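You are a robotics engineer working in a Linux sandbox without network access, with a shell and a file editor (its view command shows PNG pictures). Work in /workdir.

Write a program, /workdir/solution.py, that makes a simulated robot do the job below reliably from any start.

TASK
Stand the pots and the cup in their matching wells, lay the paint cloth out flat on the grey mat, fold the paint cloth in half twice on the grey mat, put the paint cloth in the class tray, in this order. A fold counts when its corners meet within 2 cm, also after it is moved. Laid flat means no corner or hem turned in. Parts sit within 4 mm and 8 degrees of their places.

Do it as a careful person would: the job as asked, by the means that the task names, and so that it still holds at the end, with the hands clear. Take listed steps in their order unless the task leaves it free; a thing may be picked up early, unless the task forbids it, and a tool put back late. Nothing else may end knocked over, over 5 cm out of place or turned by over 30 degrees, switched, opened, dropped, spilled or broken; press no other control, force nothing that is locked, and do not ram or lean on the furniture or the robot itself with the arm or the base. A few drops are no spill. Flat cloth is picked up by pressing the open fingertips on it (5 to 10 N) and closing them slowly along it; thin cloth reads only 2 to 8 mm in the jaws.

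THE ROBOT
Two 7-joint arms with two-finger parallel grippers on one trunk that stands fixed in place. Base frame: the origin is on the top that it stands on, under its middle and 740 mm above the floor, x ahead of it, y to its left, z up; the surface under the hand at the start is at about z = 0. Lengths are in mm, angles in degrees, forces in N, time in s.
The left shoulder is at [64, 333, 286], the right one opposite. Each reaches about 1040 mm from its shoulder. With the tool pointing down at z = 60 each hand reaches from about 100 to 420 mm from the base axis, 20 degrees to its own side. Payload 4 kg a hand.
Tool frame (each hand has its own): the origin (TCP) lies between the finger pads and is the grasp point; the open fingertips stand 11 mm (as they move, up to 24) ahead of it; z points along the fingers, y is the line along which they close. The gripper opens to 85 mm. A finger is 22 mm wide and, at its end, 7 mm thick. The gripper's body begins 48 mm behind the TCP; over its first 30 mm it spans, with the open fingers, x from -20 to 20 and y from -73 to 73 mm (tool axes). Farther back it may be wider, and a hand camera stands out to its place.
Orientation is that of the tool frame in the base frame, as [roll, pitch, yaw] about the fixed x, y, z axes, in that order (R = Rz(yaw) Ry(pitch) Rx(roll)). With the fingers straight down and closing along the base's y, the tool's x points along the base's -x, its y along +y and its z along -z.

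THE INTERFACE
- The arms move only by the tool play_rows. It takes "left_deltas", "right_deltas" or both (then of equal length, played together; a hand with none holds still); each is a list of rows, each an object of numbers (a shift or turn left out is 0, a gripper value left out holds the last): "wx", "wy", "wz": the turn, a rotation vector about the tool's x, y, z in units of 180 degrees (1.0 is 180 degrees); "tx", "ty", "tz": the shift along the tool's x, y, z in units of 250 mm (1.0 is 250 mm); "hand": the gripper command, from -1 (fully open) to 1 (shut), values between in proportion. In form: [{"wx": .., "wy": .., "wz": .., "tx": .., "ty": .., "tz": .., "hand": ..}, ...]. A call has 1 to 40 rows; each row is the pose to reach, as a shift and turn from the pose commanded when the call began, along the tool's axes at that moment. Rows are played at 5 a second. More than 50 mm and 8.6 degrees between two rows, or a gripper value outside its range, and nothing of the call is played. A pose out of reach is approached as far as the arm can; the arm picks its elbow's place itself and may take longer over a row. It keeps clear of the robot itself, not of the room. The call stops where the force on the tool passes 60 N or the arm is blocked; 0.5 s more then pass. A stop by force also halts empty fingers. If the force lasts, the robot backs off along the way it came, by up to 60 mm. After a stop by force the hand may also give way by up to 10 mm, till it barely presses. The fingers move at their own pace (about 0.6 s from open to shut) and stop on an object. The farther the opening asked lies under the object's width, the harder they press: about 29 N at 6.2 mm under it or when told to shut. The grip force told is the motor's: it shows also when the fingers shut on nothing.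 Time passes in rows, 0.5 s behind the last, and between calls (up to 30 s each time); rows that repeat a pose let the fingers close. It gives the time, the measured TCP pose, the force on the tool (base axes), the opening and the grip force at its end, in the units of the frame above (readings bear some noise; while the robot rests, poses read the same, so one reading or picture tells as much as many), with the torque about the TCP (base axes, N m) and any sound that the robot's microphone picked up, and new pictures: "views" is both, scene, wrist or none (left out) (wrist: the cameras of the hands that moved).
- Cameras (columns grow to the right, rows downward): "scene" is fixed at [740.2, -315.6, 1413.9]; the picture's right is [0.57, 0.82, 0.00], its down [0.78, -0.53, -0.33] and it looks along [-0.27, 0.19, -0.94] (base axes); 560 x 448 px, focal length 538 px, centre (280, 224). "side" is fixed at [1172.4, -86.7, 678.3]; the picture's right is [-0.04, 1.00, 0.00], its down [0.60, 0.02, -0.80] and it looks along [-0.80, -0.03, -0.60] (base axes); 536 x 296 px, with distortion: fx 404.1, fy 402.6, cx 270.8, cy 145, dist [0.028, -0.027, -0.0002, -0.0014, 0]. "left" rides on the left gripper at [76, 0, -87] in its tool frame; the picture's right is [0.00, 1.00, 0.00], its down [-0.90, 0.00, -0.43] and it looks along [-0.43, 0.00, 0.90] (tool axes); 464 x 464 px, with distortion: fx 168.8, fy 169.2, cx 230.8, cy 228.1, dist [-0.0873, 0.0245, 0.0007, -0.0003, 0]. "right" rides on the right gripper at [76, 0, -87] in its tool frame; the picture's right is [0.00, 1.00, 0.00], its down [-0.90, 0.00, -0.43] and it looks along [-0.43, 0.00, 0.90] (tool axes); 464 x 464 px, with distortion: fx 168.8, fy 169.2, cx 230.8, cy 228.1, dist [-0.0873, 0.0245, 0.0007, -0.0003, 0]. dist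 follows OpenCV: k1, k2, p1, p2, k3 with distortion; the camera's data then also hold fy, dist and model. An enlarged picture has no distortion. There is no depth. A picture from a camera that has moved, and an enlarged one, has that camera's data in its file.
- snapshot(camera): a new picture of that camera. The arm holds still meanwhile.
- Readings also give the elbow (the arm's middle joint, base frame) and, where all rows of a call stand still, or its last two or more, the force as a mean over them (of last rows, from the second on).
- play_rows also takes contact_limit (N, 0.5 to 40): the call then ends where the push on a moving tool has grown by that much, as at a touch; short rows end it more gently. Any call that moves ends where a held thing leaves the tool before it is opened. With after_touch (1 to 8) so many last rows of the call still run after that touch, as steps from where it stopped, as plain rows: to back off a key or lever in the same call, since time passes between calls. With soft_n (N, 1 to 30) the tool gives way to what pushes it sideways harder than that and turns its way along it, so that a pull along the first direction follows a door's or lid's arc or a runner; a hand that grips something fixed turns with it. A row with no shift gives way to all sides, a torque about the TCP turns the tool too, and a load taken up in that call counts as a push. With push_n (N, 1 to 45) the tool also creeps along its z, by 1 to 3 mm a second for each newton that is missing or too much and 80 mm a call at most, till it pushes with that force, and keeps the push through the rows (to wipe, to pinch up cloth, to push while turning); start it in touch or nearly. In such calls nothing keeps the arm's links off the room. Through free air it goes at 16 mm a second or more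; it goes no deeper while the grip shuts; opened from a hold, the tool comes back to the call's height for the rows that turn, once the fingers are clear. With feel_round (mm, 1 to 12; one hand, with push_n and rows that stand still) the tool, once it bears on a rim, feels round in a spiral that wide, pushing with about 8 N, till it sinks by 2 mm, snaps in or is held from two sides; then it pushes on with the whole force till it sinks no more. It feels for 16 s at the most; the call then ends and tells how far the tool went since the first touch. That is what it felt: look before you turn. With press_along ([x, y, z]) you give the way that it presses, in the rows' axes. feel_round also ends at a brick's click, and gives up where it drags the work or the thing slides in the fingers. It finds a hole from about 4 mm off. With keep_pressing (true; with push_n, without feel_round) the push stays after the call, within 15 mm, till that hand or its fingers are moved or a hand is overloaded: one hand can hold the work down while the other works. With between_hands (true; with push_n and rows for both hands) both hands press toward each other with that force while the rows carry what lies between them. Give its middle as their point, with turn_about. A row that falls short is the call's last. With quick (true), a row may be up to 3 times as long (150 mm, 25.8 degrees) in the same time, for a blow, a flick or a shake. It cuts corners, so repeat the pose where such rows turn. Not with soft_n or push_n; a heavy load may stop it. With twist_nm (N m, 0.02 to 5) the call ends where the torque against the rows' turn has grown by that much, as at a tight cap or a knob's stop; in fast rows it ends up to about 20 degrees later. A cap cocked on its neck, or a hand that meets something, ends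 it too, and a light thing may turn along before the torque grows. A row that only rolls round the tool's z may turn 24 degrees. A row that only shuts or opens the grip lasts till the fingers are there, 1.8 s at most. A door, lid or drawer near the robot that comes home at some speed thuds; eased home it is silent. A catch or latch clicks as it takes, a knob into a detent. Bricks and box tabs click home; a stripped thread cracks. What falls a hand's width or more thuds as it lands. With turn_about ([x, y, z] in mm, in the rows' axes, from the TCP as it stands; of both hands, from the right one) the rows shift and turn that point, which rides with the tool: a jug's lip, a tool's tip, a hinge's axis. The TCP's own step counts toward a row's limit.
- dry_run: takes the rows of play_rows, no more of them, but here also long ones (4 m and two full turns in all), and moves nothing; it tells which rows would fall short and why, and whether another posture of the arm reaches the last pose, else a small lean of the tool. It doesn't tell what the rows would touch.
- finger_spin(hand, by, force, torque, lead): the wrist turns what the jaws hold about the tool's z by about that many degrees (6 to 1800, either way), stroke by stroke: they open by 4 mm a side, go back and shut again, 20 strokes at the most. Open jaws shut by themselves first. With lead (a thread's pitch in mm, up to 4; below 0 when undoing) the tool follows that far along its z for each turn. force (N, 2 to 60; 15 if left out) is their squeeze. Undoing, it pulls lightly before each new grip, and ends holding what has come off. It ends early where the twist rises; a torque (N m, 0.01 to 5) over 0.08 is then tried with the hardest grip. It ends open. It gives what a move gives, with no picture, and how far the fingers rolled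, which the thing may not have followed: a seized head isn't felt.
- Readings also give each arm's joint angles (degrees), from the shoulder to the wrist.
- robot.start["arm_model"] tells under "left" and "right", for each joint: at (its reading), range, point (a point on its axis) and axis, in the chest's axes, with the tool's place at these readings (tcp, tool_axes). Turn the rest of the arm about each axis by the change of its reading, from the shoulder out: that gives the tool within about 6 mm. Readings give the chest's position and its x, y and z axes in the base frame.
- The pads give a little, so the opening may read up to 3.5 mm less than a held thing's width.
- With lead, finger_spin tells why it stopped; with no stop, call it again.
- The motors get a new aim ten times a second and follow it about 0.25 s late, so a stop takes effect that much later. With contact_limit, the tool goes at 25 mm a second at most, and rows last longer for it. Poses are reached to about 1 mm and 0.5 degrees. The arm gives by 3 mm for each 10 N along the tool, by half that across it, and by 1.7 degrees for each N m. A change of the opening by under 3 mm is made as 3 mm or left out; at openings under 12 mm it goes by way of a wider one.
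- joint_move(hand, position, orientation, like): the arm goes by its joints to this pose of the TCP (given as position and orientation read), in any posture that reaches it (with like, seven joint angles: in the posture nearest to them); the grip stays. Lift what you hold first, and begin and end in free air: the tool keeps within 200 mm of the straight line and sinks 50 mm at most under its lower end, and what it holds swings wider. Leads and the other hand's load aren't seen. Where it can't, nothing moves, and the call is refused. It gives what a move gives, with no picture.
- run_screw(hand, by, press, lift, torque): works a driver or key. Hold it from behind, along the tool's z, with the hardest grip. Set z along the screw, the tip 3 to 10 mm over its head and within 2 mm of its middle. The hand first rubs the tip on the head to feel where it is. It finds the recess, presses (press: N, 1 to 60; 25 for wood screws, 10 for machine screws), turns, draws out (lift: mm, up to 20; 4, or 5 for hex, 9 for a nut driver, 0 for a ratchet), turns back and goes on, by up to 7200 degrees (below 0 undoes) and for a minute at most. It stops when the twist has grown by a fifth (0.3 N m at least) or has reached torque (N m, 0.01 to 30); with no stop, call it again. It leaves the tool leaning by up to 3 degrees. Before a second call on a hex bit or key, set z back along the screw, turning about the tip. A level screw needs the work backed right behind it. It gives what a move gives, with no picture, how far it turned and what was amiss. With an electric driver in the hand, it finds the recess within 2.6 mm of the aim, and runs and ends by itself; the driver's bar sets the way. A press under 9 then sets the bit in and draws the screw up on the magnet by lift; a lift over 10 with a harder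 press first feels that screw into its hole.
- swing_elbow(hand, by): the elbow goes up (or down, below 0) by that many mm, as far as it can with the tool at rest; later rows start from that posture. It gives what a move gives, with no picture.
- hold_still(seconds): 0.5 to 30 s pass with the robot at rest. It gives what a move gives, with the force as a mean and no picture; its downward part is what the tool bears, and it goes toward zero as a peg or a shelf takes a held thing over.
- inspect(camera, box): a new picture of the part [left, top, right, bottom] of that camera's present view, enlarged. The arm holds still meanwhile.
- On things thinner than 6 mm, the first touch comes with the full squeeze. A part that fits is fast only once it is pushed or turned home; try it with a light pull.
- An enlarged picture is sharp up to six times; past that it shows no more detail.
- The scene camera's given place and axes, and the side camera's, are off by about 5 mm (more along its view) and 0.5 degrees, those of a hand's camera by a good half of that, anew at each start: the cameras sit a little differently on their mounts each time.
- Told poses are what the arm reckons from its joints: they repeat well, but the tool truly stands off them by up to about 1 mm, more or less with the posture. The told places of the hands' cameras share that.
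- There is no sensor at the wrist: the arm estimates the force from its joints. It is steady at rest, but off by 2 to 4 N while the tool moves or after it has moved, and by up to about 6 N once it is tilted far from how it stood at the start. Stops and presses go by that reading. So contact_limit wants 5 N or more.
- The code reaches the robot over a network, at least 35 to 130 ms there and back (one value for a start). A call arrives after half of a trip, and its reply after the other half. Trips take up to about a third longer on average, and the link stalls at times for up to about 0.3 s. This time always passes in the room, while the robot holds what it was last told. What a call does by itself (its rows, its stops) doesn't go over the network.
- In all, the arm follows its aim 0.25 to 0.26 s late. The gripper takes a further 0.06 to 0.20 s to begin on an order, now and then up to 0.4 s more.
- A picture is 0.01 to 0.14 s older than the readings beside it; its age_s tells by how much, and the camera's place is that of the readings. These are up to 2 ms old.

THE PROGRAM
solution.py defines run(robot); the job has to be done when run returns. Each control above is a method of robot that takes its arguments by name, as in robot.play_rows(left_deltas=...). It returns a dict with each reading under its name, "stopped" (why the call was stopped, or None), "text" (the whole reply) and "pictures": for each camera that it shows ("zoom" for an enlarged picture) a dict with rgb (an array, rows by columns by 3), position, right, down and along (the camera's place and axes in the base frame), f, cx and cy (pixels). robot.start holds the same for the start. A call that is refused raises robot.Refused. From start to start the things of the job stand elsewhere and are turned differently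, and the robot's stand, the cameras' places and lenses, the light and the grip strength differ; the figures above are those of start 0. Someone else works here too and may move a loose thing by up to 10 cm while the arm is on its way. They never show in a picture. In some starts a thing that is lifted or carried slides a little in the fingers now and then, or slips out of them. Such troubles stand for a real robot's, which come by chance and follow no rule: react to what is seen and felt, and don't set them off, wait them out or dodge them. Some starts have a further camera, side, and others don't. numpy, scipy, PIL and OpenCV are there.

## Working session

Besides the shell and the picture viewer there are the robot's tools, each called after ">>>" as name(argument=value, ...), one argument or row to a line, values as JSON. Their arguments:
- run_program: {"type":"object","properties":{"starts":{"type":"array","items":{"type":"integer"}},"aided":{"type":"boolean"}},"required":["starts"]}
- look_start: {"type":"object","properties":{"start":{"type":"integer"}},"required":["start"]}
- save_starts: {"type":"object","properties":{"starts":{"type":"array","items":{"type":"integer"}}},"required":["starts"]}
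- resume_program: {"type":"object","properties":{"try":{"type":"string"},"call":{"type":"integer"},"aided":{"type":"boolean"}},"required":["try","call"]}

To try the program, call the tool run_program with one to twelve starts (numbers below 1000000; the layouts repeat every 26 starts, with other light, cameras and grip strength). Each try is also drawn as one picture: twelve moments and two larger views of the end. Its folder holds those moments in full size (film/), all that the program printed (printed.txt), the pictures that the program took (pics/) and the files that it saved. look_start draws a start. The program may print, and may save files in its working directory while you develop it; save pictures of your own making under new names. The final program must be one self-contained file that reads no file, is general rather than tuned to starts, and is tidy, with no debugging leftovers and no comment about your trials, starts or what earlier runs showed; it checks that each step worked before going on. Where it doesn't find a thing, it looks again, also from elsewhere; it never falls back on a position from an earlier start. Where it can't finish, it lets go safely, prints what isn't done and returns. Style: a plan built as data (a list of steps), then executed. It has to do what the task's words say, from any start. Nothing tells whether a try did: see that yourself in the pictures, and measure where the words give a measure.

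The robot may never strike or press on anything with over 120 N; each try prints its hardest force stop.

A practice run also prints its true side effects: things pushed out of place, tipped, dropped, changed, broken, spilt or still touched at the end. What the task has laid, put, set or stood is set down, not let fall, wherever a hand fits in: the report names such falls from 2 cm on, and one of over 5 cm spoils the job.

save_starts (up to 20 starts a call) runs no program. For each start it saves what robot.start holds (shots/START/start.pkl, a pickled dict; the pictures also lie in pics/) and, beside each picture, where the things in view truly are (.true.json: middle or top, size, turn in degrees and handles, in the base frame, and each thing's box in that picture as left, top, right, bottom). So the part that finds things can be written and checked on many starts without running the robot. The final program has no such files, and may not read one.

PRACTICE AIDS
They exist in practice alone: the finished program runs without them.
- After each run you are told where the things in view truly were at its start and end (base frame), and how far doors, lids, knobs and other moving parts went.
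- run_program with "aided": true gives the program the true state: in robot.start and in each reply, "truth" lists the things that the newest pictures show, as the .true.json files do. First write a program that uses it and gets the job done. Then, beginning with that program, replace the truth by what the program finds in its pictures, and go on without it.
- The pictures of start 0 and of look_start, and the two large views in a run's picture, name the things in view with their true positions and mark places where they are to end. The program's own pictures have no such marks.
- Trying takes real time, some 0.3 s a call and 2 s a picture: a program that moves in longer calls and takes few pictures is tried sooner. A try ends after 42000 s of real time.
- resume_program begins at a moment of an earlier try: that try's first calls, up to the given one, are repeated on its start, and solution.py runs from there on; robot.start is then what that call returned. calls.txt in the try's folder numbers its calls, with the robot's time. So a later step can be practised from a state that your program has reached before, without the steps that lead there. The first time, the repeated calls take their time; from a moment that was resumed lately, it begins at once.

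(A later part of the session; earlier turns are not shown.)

```bash
cd /workdir && cat src/a_motion.py src/b_camera.py
```

```text
import collections
import copy
import functools
import itertools
import math

import cv2
import numpy as np
from scipy import ndimage, optimize
from scipy.spatial.transform import Rotation

HANDS = ("left", "right")
SHOULDER = {"left": np.array([60.0, 330.0, 286.0]), "right": np.array([60.0, -330.0, 286.0])}
UPPER_ARM, FOREARM, WRIST_TO_TCP = 421.0, 314.0, 309.5
FINGERS_DOWN = np.diag([-1.0, 1.0, -1.0])
FULL_GAP = 85.0
ROWS_PER_S = 5


def norm(v):
    return float(np.linalg.norm(v))


def unit(v):
    v = np.asarray(v, float)
    return v / max(norm(v), 1e-9)


def heading(v):
    return math.degrees(math.atan2(v[1], v[0]))


def along(degrees):
    return np.array([math.cos(math.radians(degrees)), math.sin(math.radians(degrees))])


def wrap(degrees):
    return (degrees + 180.0) % 360.0 - 180.0


def at(xy, z):
    return np.array([xy[0], xy[1], z], float)


def tip_ahead(gap):
    """How far the fingertips stand ahead of the TCP at this opening."""
    return 24.3 - 57.2 * (1 - math.sqrt(1 - (gap / 114.3 - 0.09) ** 2))


class Pose:
    """A tool pose: the fingers point down, turned by yaw, then leant over.

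    At yaw 0 the jaws close along y and the camera is on the -x side. Yaw is not wrapped, so
    that it also tells how the wrist is wound. lean is a level vector in degrees that points
    to where the wrist leans."""

    def __init__(self, p, yaw, lean=(0.0, 0.0)):
        self.p, self.yaw, self.lean = np.array(p, float), float(yaw), np.array(lean, float)

    @property
    def axes(self):
        tilt = Rotation.from_rotvec([-self.lean[1], self.lean[0], 0.0], degrees=True)
        return (tilt * Rotation.from_euler("z", self.yaw, degrees=True)).as_matrix() @ FINGERS_DOWN

    def but(self, p=None, z=None, yaw=None, lean=None):
        p = self.p if p is None else p
        return Pose(p if z is None else at(p, z), self.yaw if yaw is None else yaw,
                    self.lean if lean is None else lean)

    def shifted(self, by):
        return self.but(p=self.p + by)

    def toward(self, other, share):
        return Pose(self.p + (other.p - self.p) * share, self.yaw + (other.yaw - self.yaw) * share,
                    self.lean + (other.lean - self.lean) * share)


def azimuth(hand, pose):
    return heading(pose.p - WRIST_TO_TCP * pose.axes[:, 2] - SHOULDER[hand])


def wound(hand, pose):
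    """The same pose, with the winding of the yaw that the wrist's range allows."""
    base = azimuth(hand, pose)
    return pose.but(yaw=base + (pose.yaw - base) % 360.0)


def posture(hand, pose):
    """Joint angles with the elbow up, and the degrees to spare at the tightest joint."""
    axes = pose.axes
    tool = axes[:, 2]
    reach = pose.p - WRIST_TO_TCP * tool - SHOULDER[hand]
    span = norm(reach)
    cosine = (span ** 2 - UPPER_ARM ** 2 - FOREARM ** 2) / (2 * UPPER_ARM * FOREARM)
    if abs(cosine) >= 1:
        return None, -abs(span - 490.0) / 5
    elbow = math.acos(cosine)
    shoulder = math.acos(reach[2] / span) - math.atan2(FOREARM * math.sin(elbow), UPPER_ARM + FOREARM * cosine)
    out = unit(at(reach, 0))
    side = np.cross([0, 0, 1], out)
    fore = out * math.sin(shoulder + elbow) + at((0, 0), math.cos(shoulder + elbow))
    hinge = unit(np.cross(fore, tool))
    twist = math.degrees(math.atan2(np.cross(side, hinge) @ fore, side @ hinge))
    bend = math.degrees(math.acos(np.clip(fore @ tool, -1, 1)))
    roll = math.degrees(math.atan2(np.cross(hinge, -axes[:, 1]) @ tool, -hinge @ axes[:, 1]))
    expected = heading(out) + 180.0 - pose.yaw
    roll = expected + wrap(roll - expected)
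    sign = 1 if hand == "left" else -1
    joints = [-sign * heading(out), math.degrees(shoulder), 0.0, math.degrees(elbow), sign * twist, bend, sign * roll]
    spare = min(145 - joints[3], joints[3] - 12, 117 - bend, bend, 175 - abs(roll), 175 - abs(twist))
    return joints, spare


def swing(hand, start, end):
    """Poses from start to end that take the wrist round the arm's base, with the lean turning along."""
    def polar(pose):
        wrist = (pose.p - WRIST_TO_TCP * pose.axes[:, 2] - SHOULDER[hand])[:2]
        lean = [pose.lean @ along(pose.yaw), pose.lean @ along(pose.yaw + 90)]
        return np.array([norm(wrist), heading(wrist), pose.p[2], pose.yaw, *lean])

    a, b = polar(start), polar(end)
    count = 1 + int(max(abs(b[1] - a[1]) / 15, abs(b[3] - a[3]) / 40))
    poses = []
    for k in range(1, count + 1):
        radius, bearing, z, yaw, ahead, aside = a + (b - a) * k / count
        pose = Pose((0, 0, 0), yaw, ahead * along(yaw) + aside * along(yaw + 90))
        wrist = SHOULDER[hand][:2] + radius * along(bearing)
        poses.append(pose.but(p=wrist + WRIST_TO_TCP * pose.axes[:2, 2], z=z))
    return poses


class Trouble(Exception):
    """A step that can't be done."""


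class Rig:
    """Moves the two arms through poses in the base frame."""

    def __init__(self, robot):
        self.robot = robot
        self.now = robot.start
        self.aim = {}
        self.mount = {hand: np.zeros(6) for hand in HANDS}

    def call(self, name, **arguments):
        reply = getattr(self.robot, name)(**arguments)
        if "left_position" in reply:
            self.now = reply
        return reply

    def pose(self, hand):
        axes = Rotation.from_euler("xyz", self.now[hand + "_orientation"], degrees=True).as_matrix()
        up = -axes[:, 2]
        pose = Pose(self.now[hand + "_position"], 0.0, unit(up[:2]) * math.degrees(math.acos(min(up[2], 1.0))))
        yaw = heading((pose.axes @ FINGERS_DOWN).T @ -axes[:, 0])
        roll = self.now[hand + "_joint angles"][6] * (1 if hand == "left" else -1)
        expected = azimuth(hand, pose.but(yaw=yaw)) + 180.0 - roll
        return pose.but(yaw=expected + wrap(yaw - expected))

    def gap(self, hand):
        return self.now[hand + "_finger_gap"]

    def origin(self, hand):
        """The commanded pose: the reading, unless the hand was left pressing on something."""
        return self.aim.get(hand) or self.pose(hand)

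    def rows(self, hand, track):
        start = self.origin(hand)
        back = start.axes.T
        rows = []
        for pose, gap in track:
            shift = back @ (pose.p - start.p) / 250.0
            turn = Rotation.from_matrix(back @ pose.axes).as_rotvec() / math.pi
            row = dict(zip(("tx", "ty", "tz", "wx", "wy", "wz"), map(float, [*shift, *turn])))
            if gap is not None:
                row["hand"] = float(np.clip(1 - 2 * gap / FULL_GAP, -1, 1))
            rows.append(row)
        return rows

    def play(self, tracks, pressing=False, **options):
        """Plays a (pose, gap) for each row; returns why it was stopped, or None."""
        for first in range(0, len(next(iter(tracks.values()))), 40):
            parts = {hand: track[first:first + 40] for hand, track in tracks.items()}
            reply = self.call("play_rows", **{h + "_deltas": self.rows(h, t) for h, t in parts.items()}, **options)
            for hand, part in parts.items():
                self.aim[hand] = part[-1][0] if pressing and not reply["stopped"] else None
            trace(self, tracks)  #D
            if reply["stopped"]:
                return reply["stopped"]
        return None

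    def tracks(self, ways, speed, gap=None, turn_rate=40.0):
        """Rows through each hand's list of poses, with the hands in step."""
        here = {hand: self.origin(hand) for hand in ways}
        tracks = {hand: [] for hand in ways}
        for stage in zip(*ways.values()):
            goal = dict(zip(ways, stage))
            seconds = max(max(norm(goal[h].p - here[h].p) / speed,
                              math.hypot(goal[h].yaw - here[h].yaw, norm(goal[h].lean - here[h].lean)) / turn_rate)
                          for h in ways)
            count = max(1, math.ceil(seconds * ROWS_PER_S))
            for hand in ways:
                tracks[hand] += [(here[hand].toward(goal[hand], (k + 1) / count), gap) for k in range(count)]
            here = goal
        return tracks

    def move(self, ways, speed=220.0, gap=None, rest=0, **options):
        ways = {hand: way if isinstance(way, list) else [way] for hand, way in ways.items()}
        tracks = self.tracks(ways, speed, gap)
        return self.play({hand: track + track[-1:] * rest for hand, track in tracks.items()}, **options)

    def jump(self, hand, pose, like=None):
        """Goes by the joints to a pose, with the elbow up."""
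        self.call("joint_move", hand=hand, position=[float(v) for v in pose.p],
                  orientation=[float(v) for v in Rotation.from_matrix(pose.axes).as_euler("xyz", degrees=True)],
                  like=[float(v) for v in (like or posture(hand, pose)[0])])
        self.aim[hand] = None

    def reset_elbow(self, hand, pose):
        """If the elbow has wandered to the side, goes to a pose in free air with it up again."""
        if abs(self.now[hand + "_joint angles"][2]) < 22:
            return False
        here = self.pose(hand)
        self.move({hand: here.but(z=max(here.p[2], 220))})
        try:
            self.jump(hand, pose)
        except self.robot.Refused as why:
            log("   jump refused", why)  #D
            return False
        trace(self, [hand], "elbow")  #D
        return True

    def reachable(self, ways):
        """Whether the robot itself finds every pose of these ways in reach and clear of its body."""
        rows = {hand + "_deltas": self.rows(hand, [(pose, None) for pose in way]) for hand, way in ways.items()}
        try:
            text = self.call("dry_run", **rows)["text"]
            log("   dry:", text[:150])  #D
            return "fall short" not in text
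        except self.robot.Refused as why:
            log("   dry refused", why)  #D
            return False

    def view(self, camera):
        """The camera's picture from the last call, or else a new one."""
        picture = (self.now.get("pictures") or {}).get(camera)
        picture = picture or self.call("snapshot", camera=camera)["pictures"][camera]
        return View(picture, self.gap(camera)).remounted(self.mount[camera]) if camera in HANDS else View(picture)


WOOD = np.array([166.0, 136.0, 97.0])


def ramp(value, zero, one):
    return np.clip((value - zero) / (one - zero), 0.0, 1.0)


class View:
    """One picture with its camera."""

    def __init__(self, picture, gap=None):
        self.rgb = np.asarray(picture["rgb"]).astype(np.float32)
        self.position = np.array(picture["position"], float)
        self.axes = np.array([picture["right"], picture["down"], picture["along"]], float)
        self.focal = np.array([picture["f"], picture.get("fy") or picture["f"]], float)
        self.centre = np.array([picture["cx"], picture["cy"]], float)
        self.dist = np.array(picture["dist"] if picture.get("dist") is not None else np.zeros(5), float)
        self.clear = np.ones(self.rgb.shape[:2], np.float32)
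        if gap is not None:
            self.clear[self.fingers(gap)] = 0

    def fingers(self, gap):
        """The part of a hand camera's picture that its own gripper covers at this opening."""
        rows, columns = np.indices(self.rgb.shape[:2])
        across = np.abs(columns - self.centre[0]) / self.focal[0]
        pad = gap / 252.0
        edge = np.interp(across, (pad - 0.03, pad - 0.02, pad + 0.11, pad + 0.25, pad + 0.5, 1.4),
                         (0.6, 0.08, 0.08, 0.31, 0.35, 0.85))
        return (rows - self.centre[1]) / self.focal[1] > edge

    def remounted(self, error):
        """This view with the camera shifted (mm) and turned (degrees) along its own axes."""
        view = copy.copy(self)
        view.position = self.position + error[:3] @ self.axes
        view.axes = Rotation.from_rotvec(error[3:], degrees=True).as_matrix().T @ self.axes
        return view

    def pixels(self, points):
        """Where points of the base frame show; far outside for points behind the camera."""
        local = (np.asarray(points, float) - self.position) @ self.axes.T
        depth = np.maximum(local[..., 2], 1e-3)
        x, y = local[..., 0] / depth, local[..., 1] / depth
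        r2 = np.minimum(x * x + y * y, 9.0)
        k1, k2, p1, p2, k3 = self.dist
        radial = 1 + r2 * (k1 + r2 * (k2 + r2 * k3))
        bent = np.stack([x * radial + 2 * p1 * x * y + p2 * (r2 + 2 * x * x),
                         y * radial + p1 * (r2 + 2 * y * y) + 2 * p2 * x * y], -1)
        return np.clip(bent * self.focal + self.centre - 0.5, -5000, 5000)

    def sample(self, image, points):
        """The image's values at a two-dimensional array of points, 0 where they don't show."""
        pixels = self.pixels(points).astype(np.float32)
        return cv2.remap(image, pixels[..., 0], pixels[..., 1], cv2.INTER_LINEAR, borderValue=0)

    def shade(self):
        return np.log(self.rgb + 20.0)

    def tones(self):
        """Logarithms of red and of blue over green, and of the brightness, balanced on the wood."""
        rgb = cv2.GaussianBlur(self.rgb, (0, 0), 0.6) + 6.0
        table = Grid((0, -500), (620, 300), 8.0).points()
        seen = self.sample(rgb, table)[self.sample(self.clear, table) > 0.99]
        red, blue = seen[:, 0] / seen[:, 1], seen[:, 2] / seen[:, 1]
        wood = seen[(red > 1.08) & (red < 1.45) & (blue > 0.55) & (blue < 0.83)]
        if len(wood) > 100:
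            rgb = rgb * ((WOOD + 6.0) / np.median(wood, axis=0)).astype(np.float32)
        r, g, b = np.log(rgb).transpose(2, 0, 1)
        return r - g, b - g, g - np.float32(math.log(WOOD[1] + 6.0))

    def paints(self):
        """For each paint, how much each pixel looks like it."""
        red, blue, light = self.tones
        level = np.clip(128 + 80 * light * self.clear, 0, 255).astype(np.uint8)
        light = light - np.clip((cv2.medianBlur(level, 121) - np.float32(128)) / 80, -0.6, 0.3)
        plain = ramp(np.abs(red), 0.17, 0.10) * ramp(blue, -0.24, -0.15) * ramp(blue, 0.30, 0.20)
        dull = ramp(red, -0.17, -0.10) * ramp(red, 0.40, 0.30) * ramp(blue, -0.48, -0.38) * ramp(blue, 0.30, 0.20)
        return {"white": plain * ramp(blue, -0.13, -0.07) * ramp(light, 0.12, 0.32),
                "black": np.maximum(plain * ramp(light, -0.15, -0.30), dull * ramp(light, -0.55, -0.80)),
                "yellow": ramp(red, 0.26, 0.16) * ramp(red, -0.20, -0.12) * ramp(blue + red, -0.30, -0.44),
                "red": ramp(red, 0.48, 0.70),
                "blue": ramp(blue, 0.22, 0.42),
                "green": ramp(red, -0.12, -0.25) * ramp(blue, -0.02, -0.12),
                "teal": ramp(red, -0.35, -0.55) * ramp(blue, -0.15, -0.08) * ramp(blue, 0.35, 0.25),
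                "beige": (ramp(red, 0.15, 0.10) * ramp(red, -0.06, -0.02) * ramp(blue, -0.06, -0.10)
                          * ramp(blue, -0.45, -0.38))}


class Grid:
    """A level raster in the base frame: rows run along x, columns along y."""

    def __init__(self, low, high, step):
        self.low, self.step = np.array(low, float), step
        self.x, self.y = np.meshgrid(np.arange(low[0], high[0], step), np.arange(low[1], high[1], step), indexing="ij")

    @classmethod
    def around(cls, centre, radius, step):
        return cls(np.asarray(centre)[:2] - radius, np.asarray(centre)[:2] + radius, step)

    def points(self, z=0.0):
        return np.stack([self.x, self.y, np.full(self.x.shape, float(z))], -1)

    def place(self, cells):
        return self.low + np.asarray(cells, float) * self.step

    def cell(self, xy):
        return (np.asarray(xy, float)[..., :2] - self.low) / self.step

    def peak(self, score):
        cell = np.unravel_index(np.argmax(score), score.shape)
        return self.place(cell), float(score[cell])

    def ring_mean(self, image, outer, inner=-1.0):
        reach = int(outer / self.step)
        distance = np.hypot(*np.mgrid[-reach:reach + 1, -reach:reach + 1]) * self.step
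        kernel = ((distance <= outer) & (distance > inner)).astype(np.float32)
        return cv2.filter2D(image, -1, kernel / kernel.sum(), borderType=cv2.BORDER_CONSTANT)
```

```bash
cd /workdir && cat src/f_hands.py src/x_dev.py src/e6.py
```

```text
LONG, SHORT = 390.0, 270.0
DIAGONAL = math.hypot(LONG, SHORT)
TIP = tip_ahead(0)
Pinch = collections.namedtuple("Pinch", "xy inward top")


def tip_pose(point, yaw, lean):
    pose = Pose((0, 0, 0), yaw, lean)
    return pose.but(p=point - TIP * pose.axes[:, 2])


def tip_of(pose):
    return pose.p + TIP * pose.axes[:, 2]


def eased(hand, point, yaw, apart=(0.0, 0.0)):
    """The pose with the fingertips at a point that leans as little as the arm's joints allow, or None."""
    outward = unit(point[:2] - SHOULDER[hand][:2])
    for lean in sorted(range(-72, 43, 6), key=abs):
        pose = tip_pose(point, yaw, apart + lean * outward)
        if posture(hand, pose)[1] > 10:
            return pose
    return None


def pinch_pose(hand, pinch, yaw, apart=(0.0, 0.0)):
    """The pose in which both fingertips bear on the cloth alike, or None."""
    least = apart @ along(yaw)
    for tilt in sorted(range(-42, 43, 6), key=lambda tilt: abs(tilt - least)):
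        point = at(pinch.xy, pinch.top + 11 * abs(math.sin(math.radians(tilt))))
        pose = wound(hand, tip_pose(point, yaw, tilt * along(yaw)))
        if posture(hand, pose)[1] > 8 and clearance(pose, 30, ROBOT_POSTS) > 10:
            return pose
    return None


def leans_apart(points):
    """How each of two hands that work close together leans away from the other."""
    if len(points) < 2:
        return [np.zeros(2)]
    between = (points[0] - points[1])[:2]
    lean = unit(between) * np.clip((250 - norm(between)) / 7, 0, 20)
    return [lean, -lean]


def follow(starts, paths):
    """Each hand's poses along its path of (fingertip point, turn since the start), or None."""
    ways = {hand: [] for hand in starts}
    for stage in zip(*paths):
        for hand, (point, turn), apart in zip(starts, stage, leans_apart([point for point, _ in stage])):
            ways[hand].append(eased(hand, point, starts[hand].yaw + turn, apart))
            if ways[hand][-1] is None:
                return None
    return ways


class ClothHands:
    """Pinches cloth with one hand or both, carries it and lets it go."""

    def __init__(self, rig):
        self.rig = rig
        self.gap, self.press, self.steps = 30.0, 1.5, 5

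    def approach(self, poses):
        """Ways to just over these poses, with an idle hand going out of the way."""
        ways = {}
        for hand in HANDS:
            here = self.rig.pose(hand)
            goal = poses[hand].shifted(70 * UP) if hand in poses else PARK[hand]
            if hand in poses or norm(here.p - goal.p) > 30:
                lifted = here.but(z=max(here.p[2], 130))
                ways[hand] = [lifted] + swing(hand, lifted, goal.but(z=max(goal.p[2], 130))) + [goal]
        count = max(map(len, ways.values()))
        return {hand: way[:-1] + way[-1:] * (count + 1 - len(way)) for hand, way in ways.items()}

    def plan(self, choices, hands=HANDS):
        """The easiest of the choices (cost, pinches, paths) that the robot can play: its poses and ways."""
        options = []
        for cost, pinches, paths in choices:
            aparts = leans_apart([pinch.xy for pinch in pinches])
            for order in itertools.permutations(hands, len(pinches)):
                for sides in itertools.product((-90, 90), repeat=len(pinches)):
                    poses = {hand: pinch_pose(hand, pinch, pinch.inward + side, apart)
                             for hand, pinch, side, apart in zip(order, pinches, sides, aparts)}
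                    ways = None if None in poses.values() else follow(poses, paths)
                    if ways:
                        options.append((cost + self.strain({h: [poses[h]] + ways[h] for h in poses}), poses, ways))
        for cost, poses, ways in sorted(options, key=lambda option: option[0])[:10]:
            log("  plan", round(cost), {h: (round(p.yaw), p.lean.round().tolist()) for h, p in poses.items()})  #D
            approach = self.approach(poses)
            count = len(next(iter(ways.values()))) + 1
            if self.rig.reachable({hand: way + ([poses[hand]] + ways[hand] if hand in poses else way[-1:] * count)
                                   for hand, way in approach.items()}):
                return poses, ways
        return None

    def strain(self, ways):
        """What speaks against these ways: leans, far turns of the wrists, and hands or arms in each other's way."""
        cost = 0.0
        for hand, way in ways.items():
            cost += norm(way[0].lean) + np.mean([norm(pose.lean) for pose in way])
            cost += 0.05 * abs(way[0].yaw - self.rig.pose(hand).yaw)
            cost += 0.6 * max(max(-pose.p[1] * np.sign(SHOULDER[hand][1]) + 0.3 * pose.p[2] for pose in way) - 300, 0)
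            cost += 0.3 * max(max(abs(pose.yaw - azimuth(hand, pose) - 180) for pose in way) - 120, 0)
        if len(ways) == 2:
            pairs = list(zip(ways["left"], ways["right"]))
            cost += 0.5 * max(max(right.p[1] - left.p[1] + 40 for left, right in pairs), 0)
            cameras = [norm(left.p - right.p + (left.axes - right.axes) @ CAMERA_ON_TOOL) for left, right in pairs]
            cost += 0.3 * max(max(min(norm(pairs[0][0].p - pairs[0][1].p), 250) + 100 - apart
                                  for apart in cameras), 0) * (norm(pairs[0][0].p - pairs[0][1].p) < 270)
        return cost

    def pinch(self, poses):
        """Presses the open fingertips on the cloth and closes them along it."""
        rig = self.rig

        def level(pose, gap, press):
            return pose.shifted((TIP - tip_ahead(gap)) * pose.axes[:, 2] - press * UP)

        rig.move({hand: level(pose, self.gap, -12) for hand, pose in poses.items()}, speed=120, gap=self.gap)
        gaps = [*np.linspace(self.gap, 13, self.steps)[1:], 0]
        rig.play({hand: [(level(pose, self.gap, press), self.gap) for press in (-6, -2, self.press, self.press)]
                  + [(level(pose, gap, self.press), gap) for gap in gaps] + [(level(pose, 0, self.press - 1), 0)]
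                  for hand, pose in poses.items()}, pressing=True)

    def spread(self, hands, press=0.5):
        """Opens the fingers along the mat, which smooths the pinched pleat out again."""
        here = {hand: self.rig.pose(hand) for hand in hands}
        steps = [(0, -press), (13, -press), (19, -press), (self.gap, -press), (self.gap + 6, 0), (self.gap + 6, 12), (self.gap + 6, 50)]
        self.rig.play({hand: [(pose.but(z=tip_ahead(gap) * -pose.axes[2, 2] + 11 * norm(pose.axes[:2, 2]) + up), gap)
                              for gap, up in steps] for hand, pose in here.items()})

    def holding(self, hands):
        return all(self.rig.gap(hand) > 0.35 for hand in hands)

    def stretch(self, limit):
        """Moves the hands apart till the cloth between them is taut; returns their distance."""
        rig = self.rig
        here = {hand: rig.pose(hand) for hand in HANDS}
        between = tip_of(here["left"]) - tip_of(here["right"])
        step = unit(between) * (limit - norm(between)) / 2
        rig.move({"left": here["left"].shifted(step), "right": here["right"].shifted(-step)}, speed=25, contact_limit=6)
        return norm(tip_of(rig.pose("left")) - tip_of(rig.pose("right")))

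    def release(self, hands, outward=(0.0, 0.0)):
        rig = self.rig
        here = {hand: rig.pose(hand) for hand in hands}
        moves = [(0, 0, 20), (0, 0, 40), (0, 0, 45), (8, 8, 45), (14, 25, 45), (14, 60, 45)]
        rig.play({hand: [(pose.shifted(at(np.multiply(outward, away), up)), gap) for away, up, gap in moves]
                  for hand, pose in here.items()})
import time
T0 = time.time()
def log(*a):
    with open('log.txt', 'a') as f: print(*a, file=f)
def thing(r, name):
    return [t for t in (r.get('truth') or []) if t['name'].startswith(name)]
def true_xy(g, v):
    t = thing(g.now, v.paint + ' ')
    return t[0]['centre'] if t else ''
def trace(g, hands, tag=''):
    L = g.now; g.n = getattr(g, 'n', 0) + 1
    log(f"     .{tag} t={L['t']} R{time.time()-T0:.0f}", *[f"{h[0]}:{L[h+'_position']} F{[round(v) for v in L[h+'_ft_force']]} g{L[h+'_finger_gap']} q{[round(v) for v in L[h+'_joint angles']]}".replace(', ',',') for h in hands], ' '.join(L.get('pictures') or {}))
    for l in L['text'].split('\n'):
        if not l.startswith(('t:', 'left_', 'right_', 'chest', 'left joints', 'right joints')): log('       !', l[:220])
def truth(g, r=None, quiet=False):
    t = thing(r or g.now, 'paint cloth')
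    if not t:
        t = thing(g.call('snapshot', camera='scene'), 'paint cloth')
    if t:
        t = t[0]
        if not quiet: log('  TRUE cloth', {k: v for k, v in t.items() if k not in ('name', 'box', 'corners')})
        return np.array(t['own_corners']), np.array(t['centre'])
import os
def look(g, xy, tag, zoom=False):
    pose = eased('right', at(xy, 0), 0) and None
    yaw = heading(np.asarray(xy[:2]) - SHOULDER['right'][:2]) + 180
    pose = look_pose('right', xy, 450, yaw)
    here = {h: g.pose(h) for h in HANDS}
    ways = {}
    for h, goal in (('left', PARK['left'].but(yaw=180)), ('right', pose)):
        up = here[h].but(z=max(here[h].p[2], 130)); ways[h] = [up, goal]
    g.move(ways, gap=85, rest=1, views='wrist')
    log('LOOK', tag)
    C, m = truth(g)
    if zoom: g.call('inspect', camera='right', box=[112, 20, 352, 260])
    if g.now['t'] > 330 or time.time() - T0 > 3300: raise Trouble('time')
    return C[:, :2], m

def lay_path(end, d, hang, drag, turn=0):
    s = hang + drag
    return [(at(end - d * s * a, z), turn) for a, z in ((1, hang + 15), (0.85, hang * 0.8), (0.5, hang * 0.4), (0.25, hang * 0.15), (0.1, 14), (0, 5))]

def edge_pinches(a, b, inside, inset, side=16, top=0):
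    e = unit(b - a); n = np.array([-e[1], e[0]]); n *= np.sign(n @ (inside[:2] - a))
    return [Pinch(a + e * side + n * inset, heading(n), top), Pinch(b - e * side + n * inset, heading(n), top)]


def act(g, H, choices, hands=HANDS, lift=2):
    poses, ways = H.plan(choices, hands)
    g.move(H.approach(poses), gap=H.gap); H.pinch(poses)
    g.move({h: w[:1] for h, w in ways.items()}, speed=80, rest=1, views='wrist'); truth(g)
    g.move({h: w[1:lift + 1] for h, w in ways.items()}, speed=150, rest=1, views='wrist'); truth(g)
    g.move({h: w[lift + 1:] for h, w in ways.items()}, speed=150, rest=1, views='wrist'); truth(g)
    return poses, ways

def midfold(g, H, a, b, across, half, centre, insets, top):
    e = unit(b - a); P = [Pinch(a + e * insets[0], heading(across), top), Pinch(b - e * insets[1], heading(across), top)]
    mid = (a + b) / 2; choices = []
    for d in (across, -across):
        end = centre + d * (half / 2 - 10)
        choices.append((0, P, [[(at(p.xy, 30), 0), (at(p.xy, half * 0.7), 0)] + [(q + at(p.xy - mid, 0), 0) for q, _ in lay_path(end, d, half - 8, 50)] for p in P]))
    poses, ways = act(g, H, choices)
    w = ways['left']; d = unit((tip_of(w[-1]) - tip_of(w[-2]))[:2]); H.release(poses, d)
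    return d

def run(robot):
    g = Rig(robot); H = ClothHands(g); log(os.getcwd(), time.time())
    H.gap, H.steps = 24.0, 4
    try:
        C, m = truth(g); C = C[:, :2]
        P = edge_pinches(C[2], C[3], m, 18, 15); turn = wrap(90 - heading(C[3] - C[2])); span = norm(P[0].xy - P[1].xy)
        lay = lay_path(np.array([540, 175.]), along(0), 255, 70)
        act(g, H, [(0, P, [[(at(p.xy, 30), 0), (at(p.xy - (130, 0), 200), turn / 2)] + [(q + (0, s * span / 2, 0), turn) for q, _ in lay] for p, s in zip(P, (-1, 1))])])
        H.spread(HANDS)
        C, m = look(g, (420, 170), 'flat', True)
        u = unit(C[0] + C[3] - C[1] - C[2]); m = C.mean(0)
        d = midfold(g, H, (C[0] + C[1]) / 2, (C[2] + C[3]) / 2, u, 195, np.array([420, 120.]), (15, 15), 0)
        C, m = look(g, (420, 120), 'fold1', True)
        v = unit(C[2] + C[3] - C[0] - C[1]); a = C.mean(0); d = np.array([-v[1], v[0]]) * np.sign(np.array([-v[1], v[0]]) @ d)
        H.gap, H.steps = 30.0, 5
        d2 = midfold(g, H, a, a + d * 190, v, 135, np.array([420, 120.]), (17, 20), 1)
        C, m = look(g, (420, 120), 'fold2', True)
        a = C.mean(0) + d * 95 + d2 * (130 - 14); H.gap, H.steps = 40.0, 6
        tray = np.array([445, -262.]); end = tray + (27 - 67 + 12, 0); choices = []
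        for turn in (wrap(180 - heading(d2)), wrap(180 - heading(d2)) - 360, wrap(180 - heading(d2)) + 360):
            choices.append((abs(turn) * 0.1, [Pinch(a, heading(-d2), 0)], [[(at(a, 30), 0), (at(a - 60 * d2, 150), 0), (at((a + end) / 2 + (100, 0), 160), turn / 2)] + [(q + (0, 0, 8), turn) for q, _ in lay_path(end, along(180), 125, 35)]]))
        act(g, H, choices, ['right'], 3); H.release(['right'])
        look(g, tray, 'tray', True)
    except Exception as e:
        import traceback; log(traceback.format_exc())
```

```bash
cd /workdir && cat src/c_rigid.py
```

```text
Vessel = collections.namedtuple("Vessel", "name paint foot rim height profile mouth squeeze")
Lie = collections.namedtuple("Lie", "centre axis score")
POTS = [Vessel(paint + " pot", paint, 13.6, 14.7, 44.0, ((0.79, 0.80), (13.6, 14.7)), 0.0, 6.5)
        for paint in ("black", "blue", "red", "yellow", "white")]
CUP = Vessel("cup", "green", 18.0, 22.3, 60.0, ((0.0, 1.0), (18.0, 22.3)), 20.0, 4.8)
UP = np.array([0.0, 0.0, 1.0])
TABLE = ((-100.0, -640.0), (720.0, 540.0))


class Tray:
    """The class tray. Its own axes: u from the wells to the open part, v along the wells."""

    TOP, FLOOR = 20.0, 6.0
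    DOTS = np.array([(-68.0, -51.8 + 38.0 * k) for k in range(5)])
    POT_WELLS = DOTS - (24.0, 0.0)
    CUP_WELL = np.array([-90.0, -93.4])
    BAY, BAY_SIZE = np.array([27.0, 0.0]), np.array([174.0, 234.0])

    def __init__(self, centre, yaw, paints):
        self.centre, self.yaw, self.paints = np.array(centre, float), float(yaw), list(paints)

    @property
    def axes(self):
        return np.array([along(self.yaw), along(self.yaw + 90)])

    def place(self, uv):
        return self.centre + np.asarray(uv, float) @ self.axes

    def local(self, xy):
        return (np.asarray(xy, float)[..., :2] - self.centre) @ self.axes.T

    def well(self, vessel):
        return self.place(self.CUP_WELL if vessel is CUP else self.POT_WELLS[self.paints.index(vessel.paint)])

    def dots(self):
        return np.column_stack([self.place(self.DOTS), np.full(5, self.TOP)])


def find_tray(views):
    """The tray by its row of five painted wells and the dots beside them, or None."""
    grid = Grid((150, -700), (700, 0), 3.0)
    paints = [pot.paint for pot in POTS]
    wells, dots = {}, {}
    for paint in paints:
        wells[paint] = np.zeros(grid.x.shape, np.float32)
        dots[paint] = np.zeros(grid.x.shape, np.float32)
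        for view in views:
            seen = view.paints[paint] * view.clear
            floor = view.sample(seen, grid.points(Tray.FLOOR + 2))
            top = view.sample(seen, grid.points(Tray.TOP))
            wells[paint] += np.maximum(grid.ring_mean(floor, 9) - 2 * grid.ring_mean(floor, 26, 20), 0)
            dots[paint] += np.maximum(grid.ring_mean(top, 3.1) - 2 * grid.ring_mean(top, 12, 8), 0)
    best = (0.0, None)
    for yaw in np.arange(-45.0, 45.1, 2.5):
        axes = Tray((0, 0), yaw, paints).axes
        middle = Tray.POT_WELLS[2]

        def moved(image, uv):
            return ndimage.shift(image, -np.round((uv - middle) @ axes / grid.step), order=0)

        marks = np.array([[np.sqrt(moved(wells[p], well) + moved(dots[p], dot)) for p in paints]
                          for well, dot in zip(Tray.POT_WELLS, Tray.DOTS)])
        place, score = grid.peak(marks.max(axis=1).sum(axis=0))
        if score > best[0]:
            row, column = np.round(grid.cell(place)).astype(int)
            fit = marks[:, :, row, column]
            order = optimize.linear_sum_assignment(-fit)[1]
            if np.sort(fit[range(5), order])[1] > 0.35:
                best = (score, Tray(place - middle @ axes, yaw, [paints[k] for k in order]))
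    return best[1]


def vessel_map(view, vessel, grid):
    """How well this vessel, standing at each place of the grid, matches the view."""
    seen = view.paints[vessel.paint] * view.clear
    top = view.sample(seen, grid.points(vessel.height))
    body = view.sample(seen, grid.points(vessel.height / 2))
    inside = 0.75 * grid.ring_mean(top, vessel.rim - 2) + 0.25 * grid.ring_mean(body, vessel.foot - 4)
    beside = grid.ring_mean(top, vessel.rim + 12, vessel.rim + 4)
    sides = grid.ring_mean(body, vessel.rim + 30, vessel.rim + 20)
    sides += grid.ring_mean(view.sample(view.paints["teal"], grid.points(vessel.height)), 60, 20)
    return np.maximum(inside - 0.4 * beside - 1.5 * np.maximum(beside - 0.3, 0) - 2 * np.maximum(sides - 0.15, 0), 0)


def find_vessel(views, vessel, grid, barred):
    """The likeliest place of a standing vessel outside the barred circles, and how sure that is."""
    maps = [ndimage.maximum_filter(vessel_map(view, vessel, grid), 3) for view in views]
    looks = sum(view.sample(view.clear, grid.points(vessel.height)) for view in views)
    score = (np.max(maps, axis=0) + sum(maps)) / (1 + np.maximum(looks, 1))
    for x, y, radius in barred:
        score[np.hypot(grid.x - x, grid.y - y) < radius] = 0
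    return grid.peak(cv2.blur(score, (3, 3)))


def find_dots(view, tray, reach):
    """The pixels of those of the tray's dots that show near where they are expected."""
    found = {}
    for k, (dot, paint) in enumerate(zip(tray.dots(), tray.paints)):
        grid = Grid.around(dot, reach + 14, 0.5)
        points = grid.points(Tray.TOP)
        seen = view.sample(view.paints[paint] * view.clear, points)
        score = grid.ring_mean(seen, 3.0) - grid.ring_mean(seen, 8.0, 6.0)
        place, sure = grid.peak(score * (np.hypot(grid.x - dot[0], grid.y - dot[1]) < reach))
        if sure < 0.6:
            continue
        colour = view.sample(view.rgb, points)
        for _ in range(2):
            distance = np.hypot(grid.x - place[0], grid.y - place[1])
            wood = np.median(colour[(distance > 5.8) & (distance < 7.0)], axis=0)
            tint = np.median(colour[distance < 2.5], axis=0) - wood
            weight = ramp((colour - wood) @ tint / (tint @ tint), 0.25, 0.75) * (distance < 6.5)
            place = np.array([(weight * grid.x).sum(), (weight * grid.y).sum()]) / max(weight.sum(), 1e-6)
        if 35 < weight.sum() * grid.step ** 2 < 85:
            found[k] = view.pixels(at(place, Tray.TOP))
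    return found


def fit_tray(tray, sightings, with_mount):
    """The tray that fits the dots seen, the camera's error on its mount, and the worst miss in pixels."""
    def parts(x):
        return Tray(x[:2], x[2], tray.paints), (x[3:] if with_mount else np.zeros(6))

    def misses(x):
        fitted, error = parts(x)
        return np.concatenate([view.remounted(error).pixels(fitted.dots()[k]) - pixel
                               for view, dots in sightings for k, pixel in dots.items()])

    def cost(x):
        return np.concatenate([misses(x) / 0.25, parts(x)[1] / (3.0, 3.0, 3.0, 0.3, 0.3, 0.3)])

    x = optimize.least_squares(cost, [*tray.centre, tray.yaw] + [0.0] * 6 * with_mount, loss="soft_l1").x
    return *parts(x), float(np.abs(misses(x)).max())


def outline(view, vessel, centres, axes):
    """The pixels round the vessel for each of many poses, and which of them are in sight."""
    def rows(values):
        return np.broadcast_to(values, (len(centres), np.shape(values)[-1]))

    toward = view.position - centres
    level = (toward * axes).sum(axis=1, keepdims=True)
    distance = np.linalg.norm(toward - level * axes, axis=1, keepdims=True) + 1e-6
    front = (toward - level * axes) / distance
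    level = level + vessel.height / 2
    ratio = (vessel.foot + (vessel.rim - vessel.foot) * level / vessel.height) / distance
    side = np.arccos(np.clip(ratio, -1, 1))
    up, sweep = np.linspace(0.03, 0.97, 14), np.linspace(0.03, 0.97, 16)
    radius = np.interp(up, *vessel.profile)
    top_end = np.where(level > vessel.height, 2 * np.pi - side, -side)
    foot_end = np.where(level < 0, side - 2 * np.pi, side)
    parts = [(side + 0 * up, radius, up, ratio < 1),
             (side + (top_end - side) * sweep, vessel.rim + 0 * sweep, 1 + 0 * sweep, (ratio < 1) | (level > 0)),
             (-side + 0 * up, radius[::-1], up[::-1], ratio < 1),
             (-side + (foot_end + side) * sweep, vessel.foot + 0 * sweep, 0 * sweep, (ratio < 1) | (level < 0))]
    if vessel.mouth:
        parts.append((np.linspace(0, 6.0, 22), np.full(22, vessel.mouth), np.ones(22), level > vessel.height + 10))
    curves = []
    for angle, reach, share, shown in parts:
        angle, reach, share = (rows(values)[..., None] for values in (angle, reach, share))
        points = (centres[:, None] + (share - 0.5) * vessel.height * axes[:, None]
                  + reach * (np.cos(angle) * front[:, None] + np.sin(angle) * np.cross(axes, front)[:, None]))
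        curves.append((view.pixels(points), shown))
    return curves


def agreement(view, vessel, centres, axes, width):
    """How well the vessel's outline lies on edges of the view, with its paint inside, in each pose."""
    def read(image, pixels):
        pixels = pixels.astype(np.float32)
        return cv2.remap(image, pixels[..., 0], pixels[..., 1], cv2.INTER_LINEAR, borderValue=0)

    middle = view.pixels(centres)[:, None]
    paint, total, length = view.paints[vessel.paint], 0.0, 0.0
    for number, (pixels, shown) in enumerate(outline(view, vessel, centres, axes)):
        step = np.gradient(pixels, axis=1)
        size = np.linalg.norm(step, axis=2) + 1e-6
        normal = step[..., ::-1] * (1, -1) / size[..., None]
        normal *= width * np.sign((normal * (pixels - middle)).sum(axis=2, keepdims=True))
        inner, outer = pixels - normal, pixels + normal
        value = np.sqrt(np.linalg.norm(read(view.shade, inner) - read(view.shade, outer), axis=2))
        if number < 4:
            value += 0.25 * (read(paint, inner) + read(paint, (pixels + middle) / 2) - 2 * read(paint, pixels + 2 * normal))
        weight = size * shown
        total += (weight * np.where(read(view.clear, pixels) > 0.99, value, 0.45)).sum(axis=1)
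        length += weight.sum(axis=1)
    return total / length


def fit_vessel(views, vessel, centre, axis, spread, rounds=9):
    """The centre and axis that agree best with the views, near the given ones, and that agreement.

    spread tells how far to search: level, in height, and in the axis' direction."""
    chance = np.random.default_rng(0)
    for scale in 0.62 ** np.arange(rounds):
        centres = centre + chance.normal(size=(240, 3)) * (spread[0], spread[0], spread[1]) * scale
        axes = axis + chance.normal(size=(240, 3)) * spread[2] * scale
        axes /= np.linalg.norm(axes, axis=1, keepdims=True)
        score = np.mean([agreement(view, vessel, centres, axes, max(1.0, 3.5 * scale)) for view in views], axis=0)
        best = np.argsort(-score)[:8]
        centre, axis = centres[best].mean(axis=0), unit(axes[best].mean(axis=0))
    return Lie(centre, axis, float(score[best[0]]))


def lid_step(views, lie):
    """How much more a pot's outline steps out at the end its axis points to than at the other."""
    places = np.concatenate([first + np.arange(5.0) for first in (-19.5, -8.0, 4.0, 15.5)])
    shifts, radii = np.meshgrid(places, np.arange(10.5, 17.5, 0.2))
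    steps = []
    for view, sign in itertools.product(views, (-1, 1)):
        toward = view.position - lie.centre
        front = toward - (toward @ lie.axis) * lie.axis
        if norm(front) > 45:
            out = unit(sign * np.cross(lie.axis, unit(front)) + unit(front) * 14.0 / norm(front))
            shade = view.sample(view.shade, lie.centre + shifts[..., None] * lie.axis + radii[..., None] * out)
            edges = np.linalg.norm(np.gradient(shade, axis=0), axis=2).reshape(len(radii), 4, -1).mean(axis=2)
            found = radii[np.argmax(edges, axis=0), 0]
            steps += [found[3] - found[2], found[1] - found[0]]
    return float(np.sum([step for step in steps if abs(step) < 2]))


def fit_any_lie(views, vessel, near):
    """The pose of a vessel that may stand, lean or lie, from close views from several sides."""
    grid = Grid.around(near, 70, 2.0)

    def blob(z):
        seen = [view.sample(view.paints[vessel.paint] * view.clear, grid.points(z)) for view in views]
        place, score = grid.peak(sum(grid.ring_mean(s, vessel.rim + 3) - grid.ring_mean(s, 50, 38) for s in seen))
        return score, at(place, z)

    centre = max(map(blob, range(16, 90, 6)), key=lambda found: found[0])[1]
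    ways = [UP, -UP] + [unit(at(along(a), rise)) for a in range(0, 360, 45) for rise in (0.0, 1.0)]
    starts = [(centre, way) for way in ways] + [(centre - vessel.height / 3 * UP, UP)]
    fits = sorted((fit_vessel(views, vessel, *start, (8, 8, 0.25), 6) for start in starts), key=lambda fit: -fit.score)
    best = max((fit_vessel(views, vessel, fit.centre, sign * fit.axis, (1.5, 2, 0.08), 7)
                for fit in fits[:3] for sign in (1, -1)), key=lambda fit: fit.score)
    if not vessel.mouth and lid_step(views, best) < (0 if abs(best.axis[2]) < 0.9 else -1.5 * best.axis[2]):
        best = fit_vessel(views, vessel, best.centre, -best.axis, (1, 1, 0.05), 6)
    return best
```

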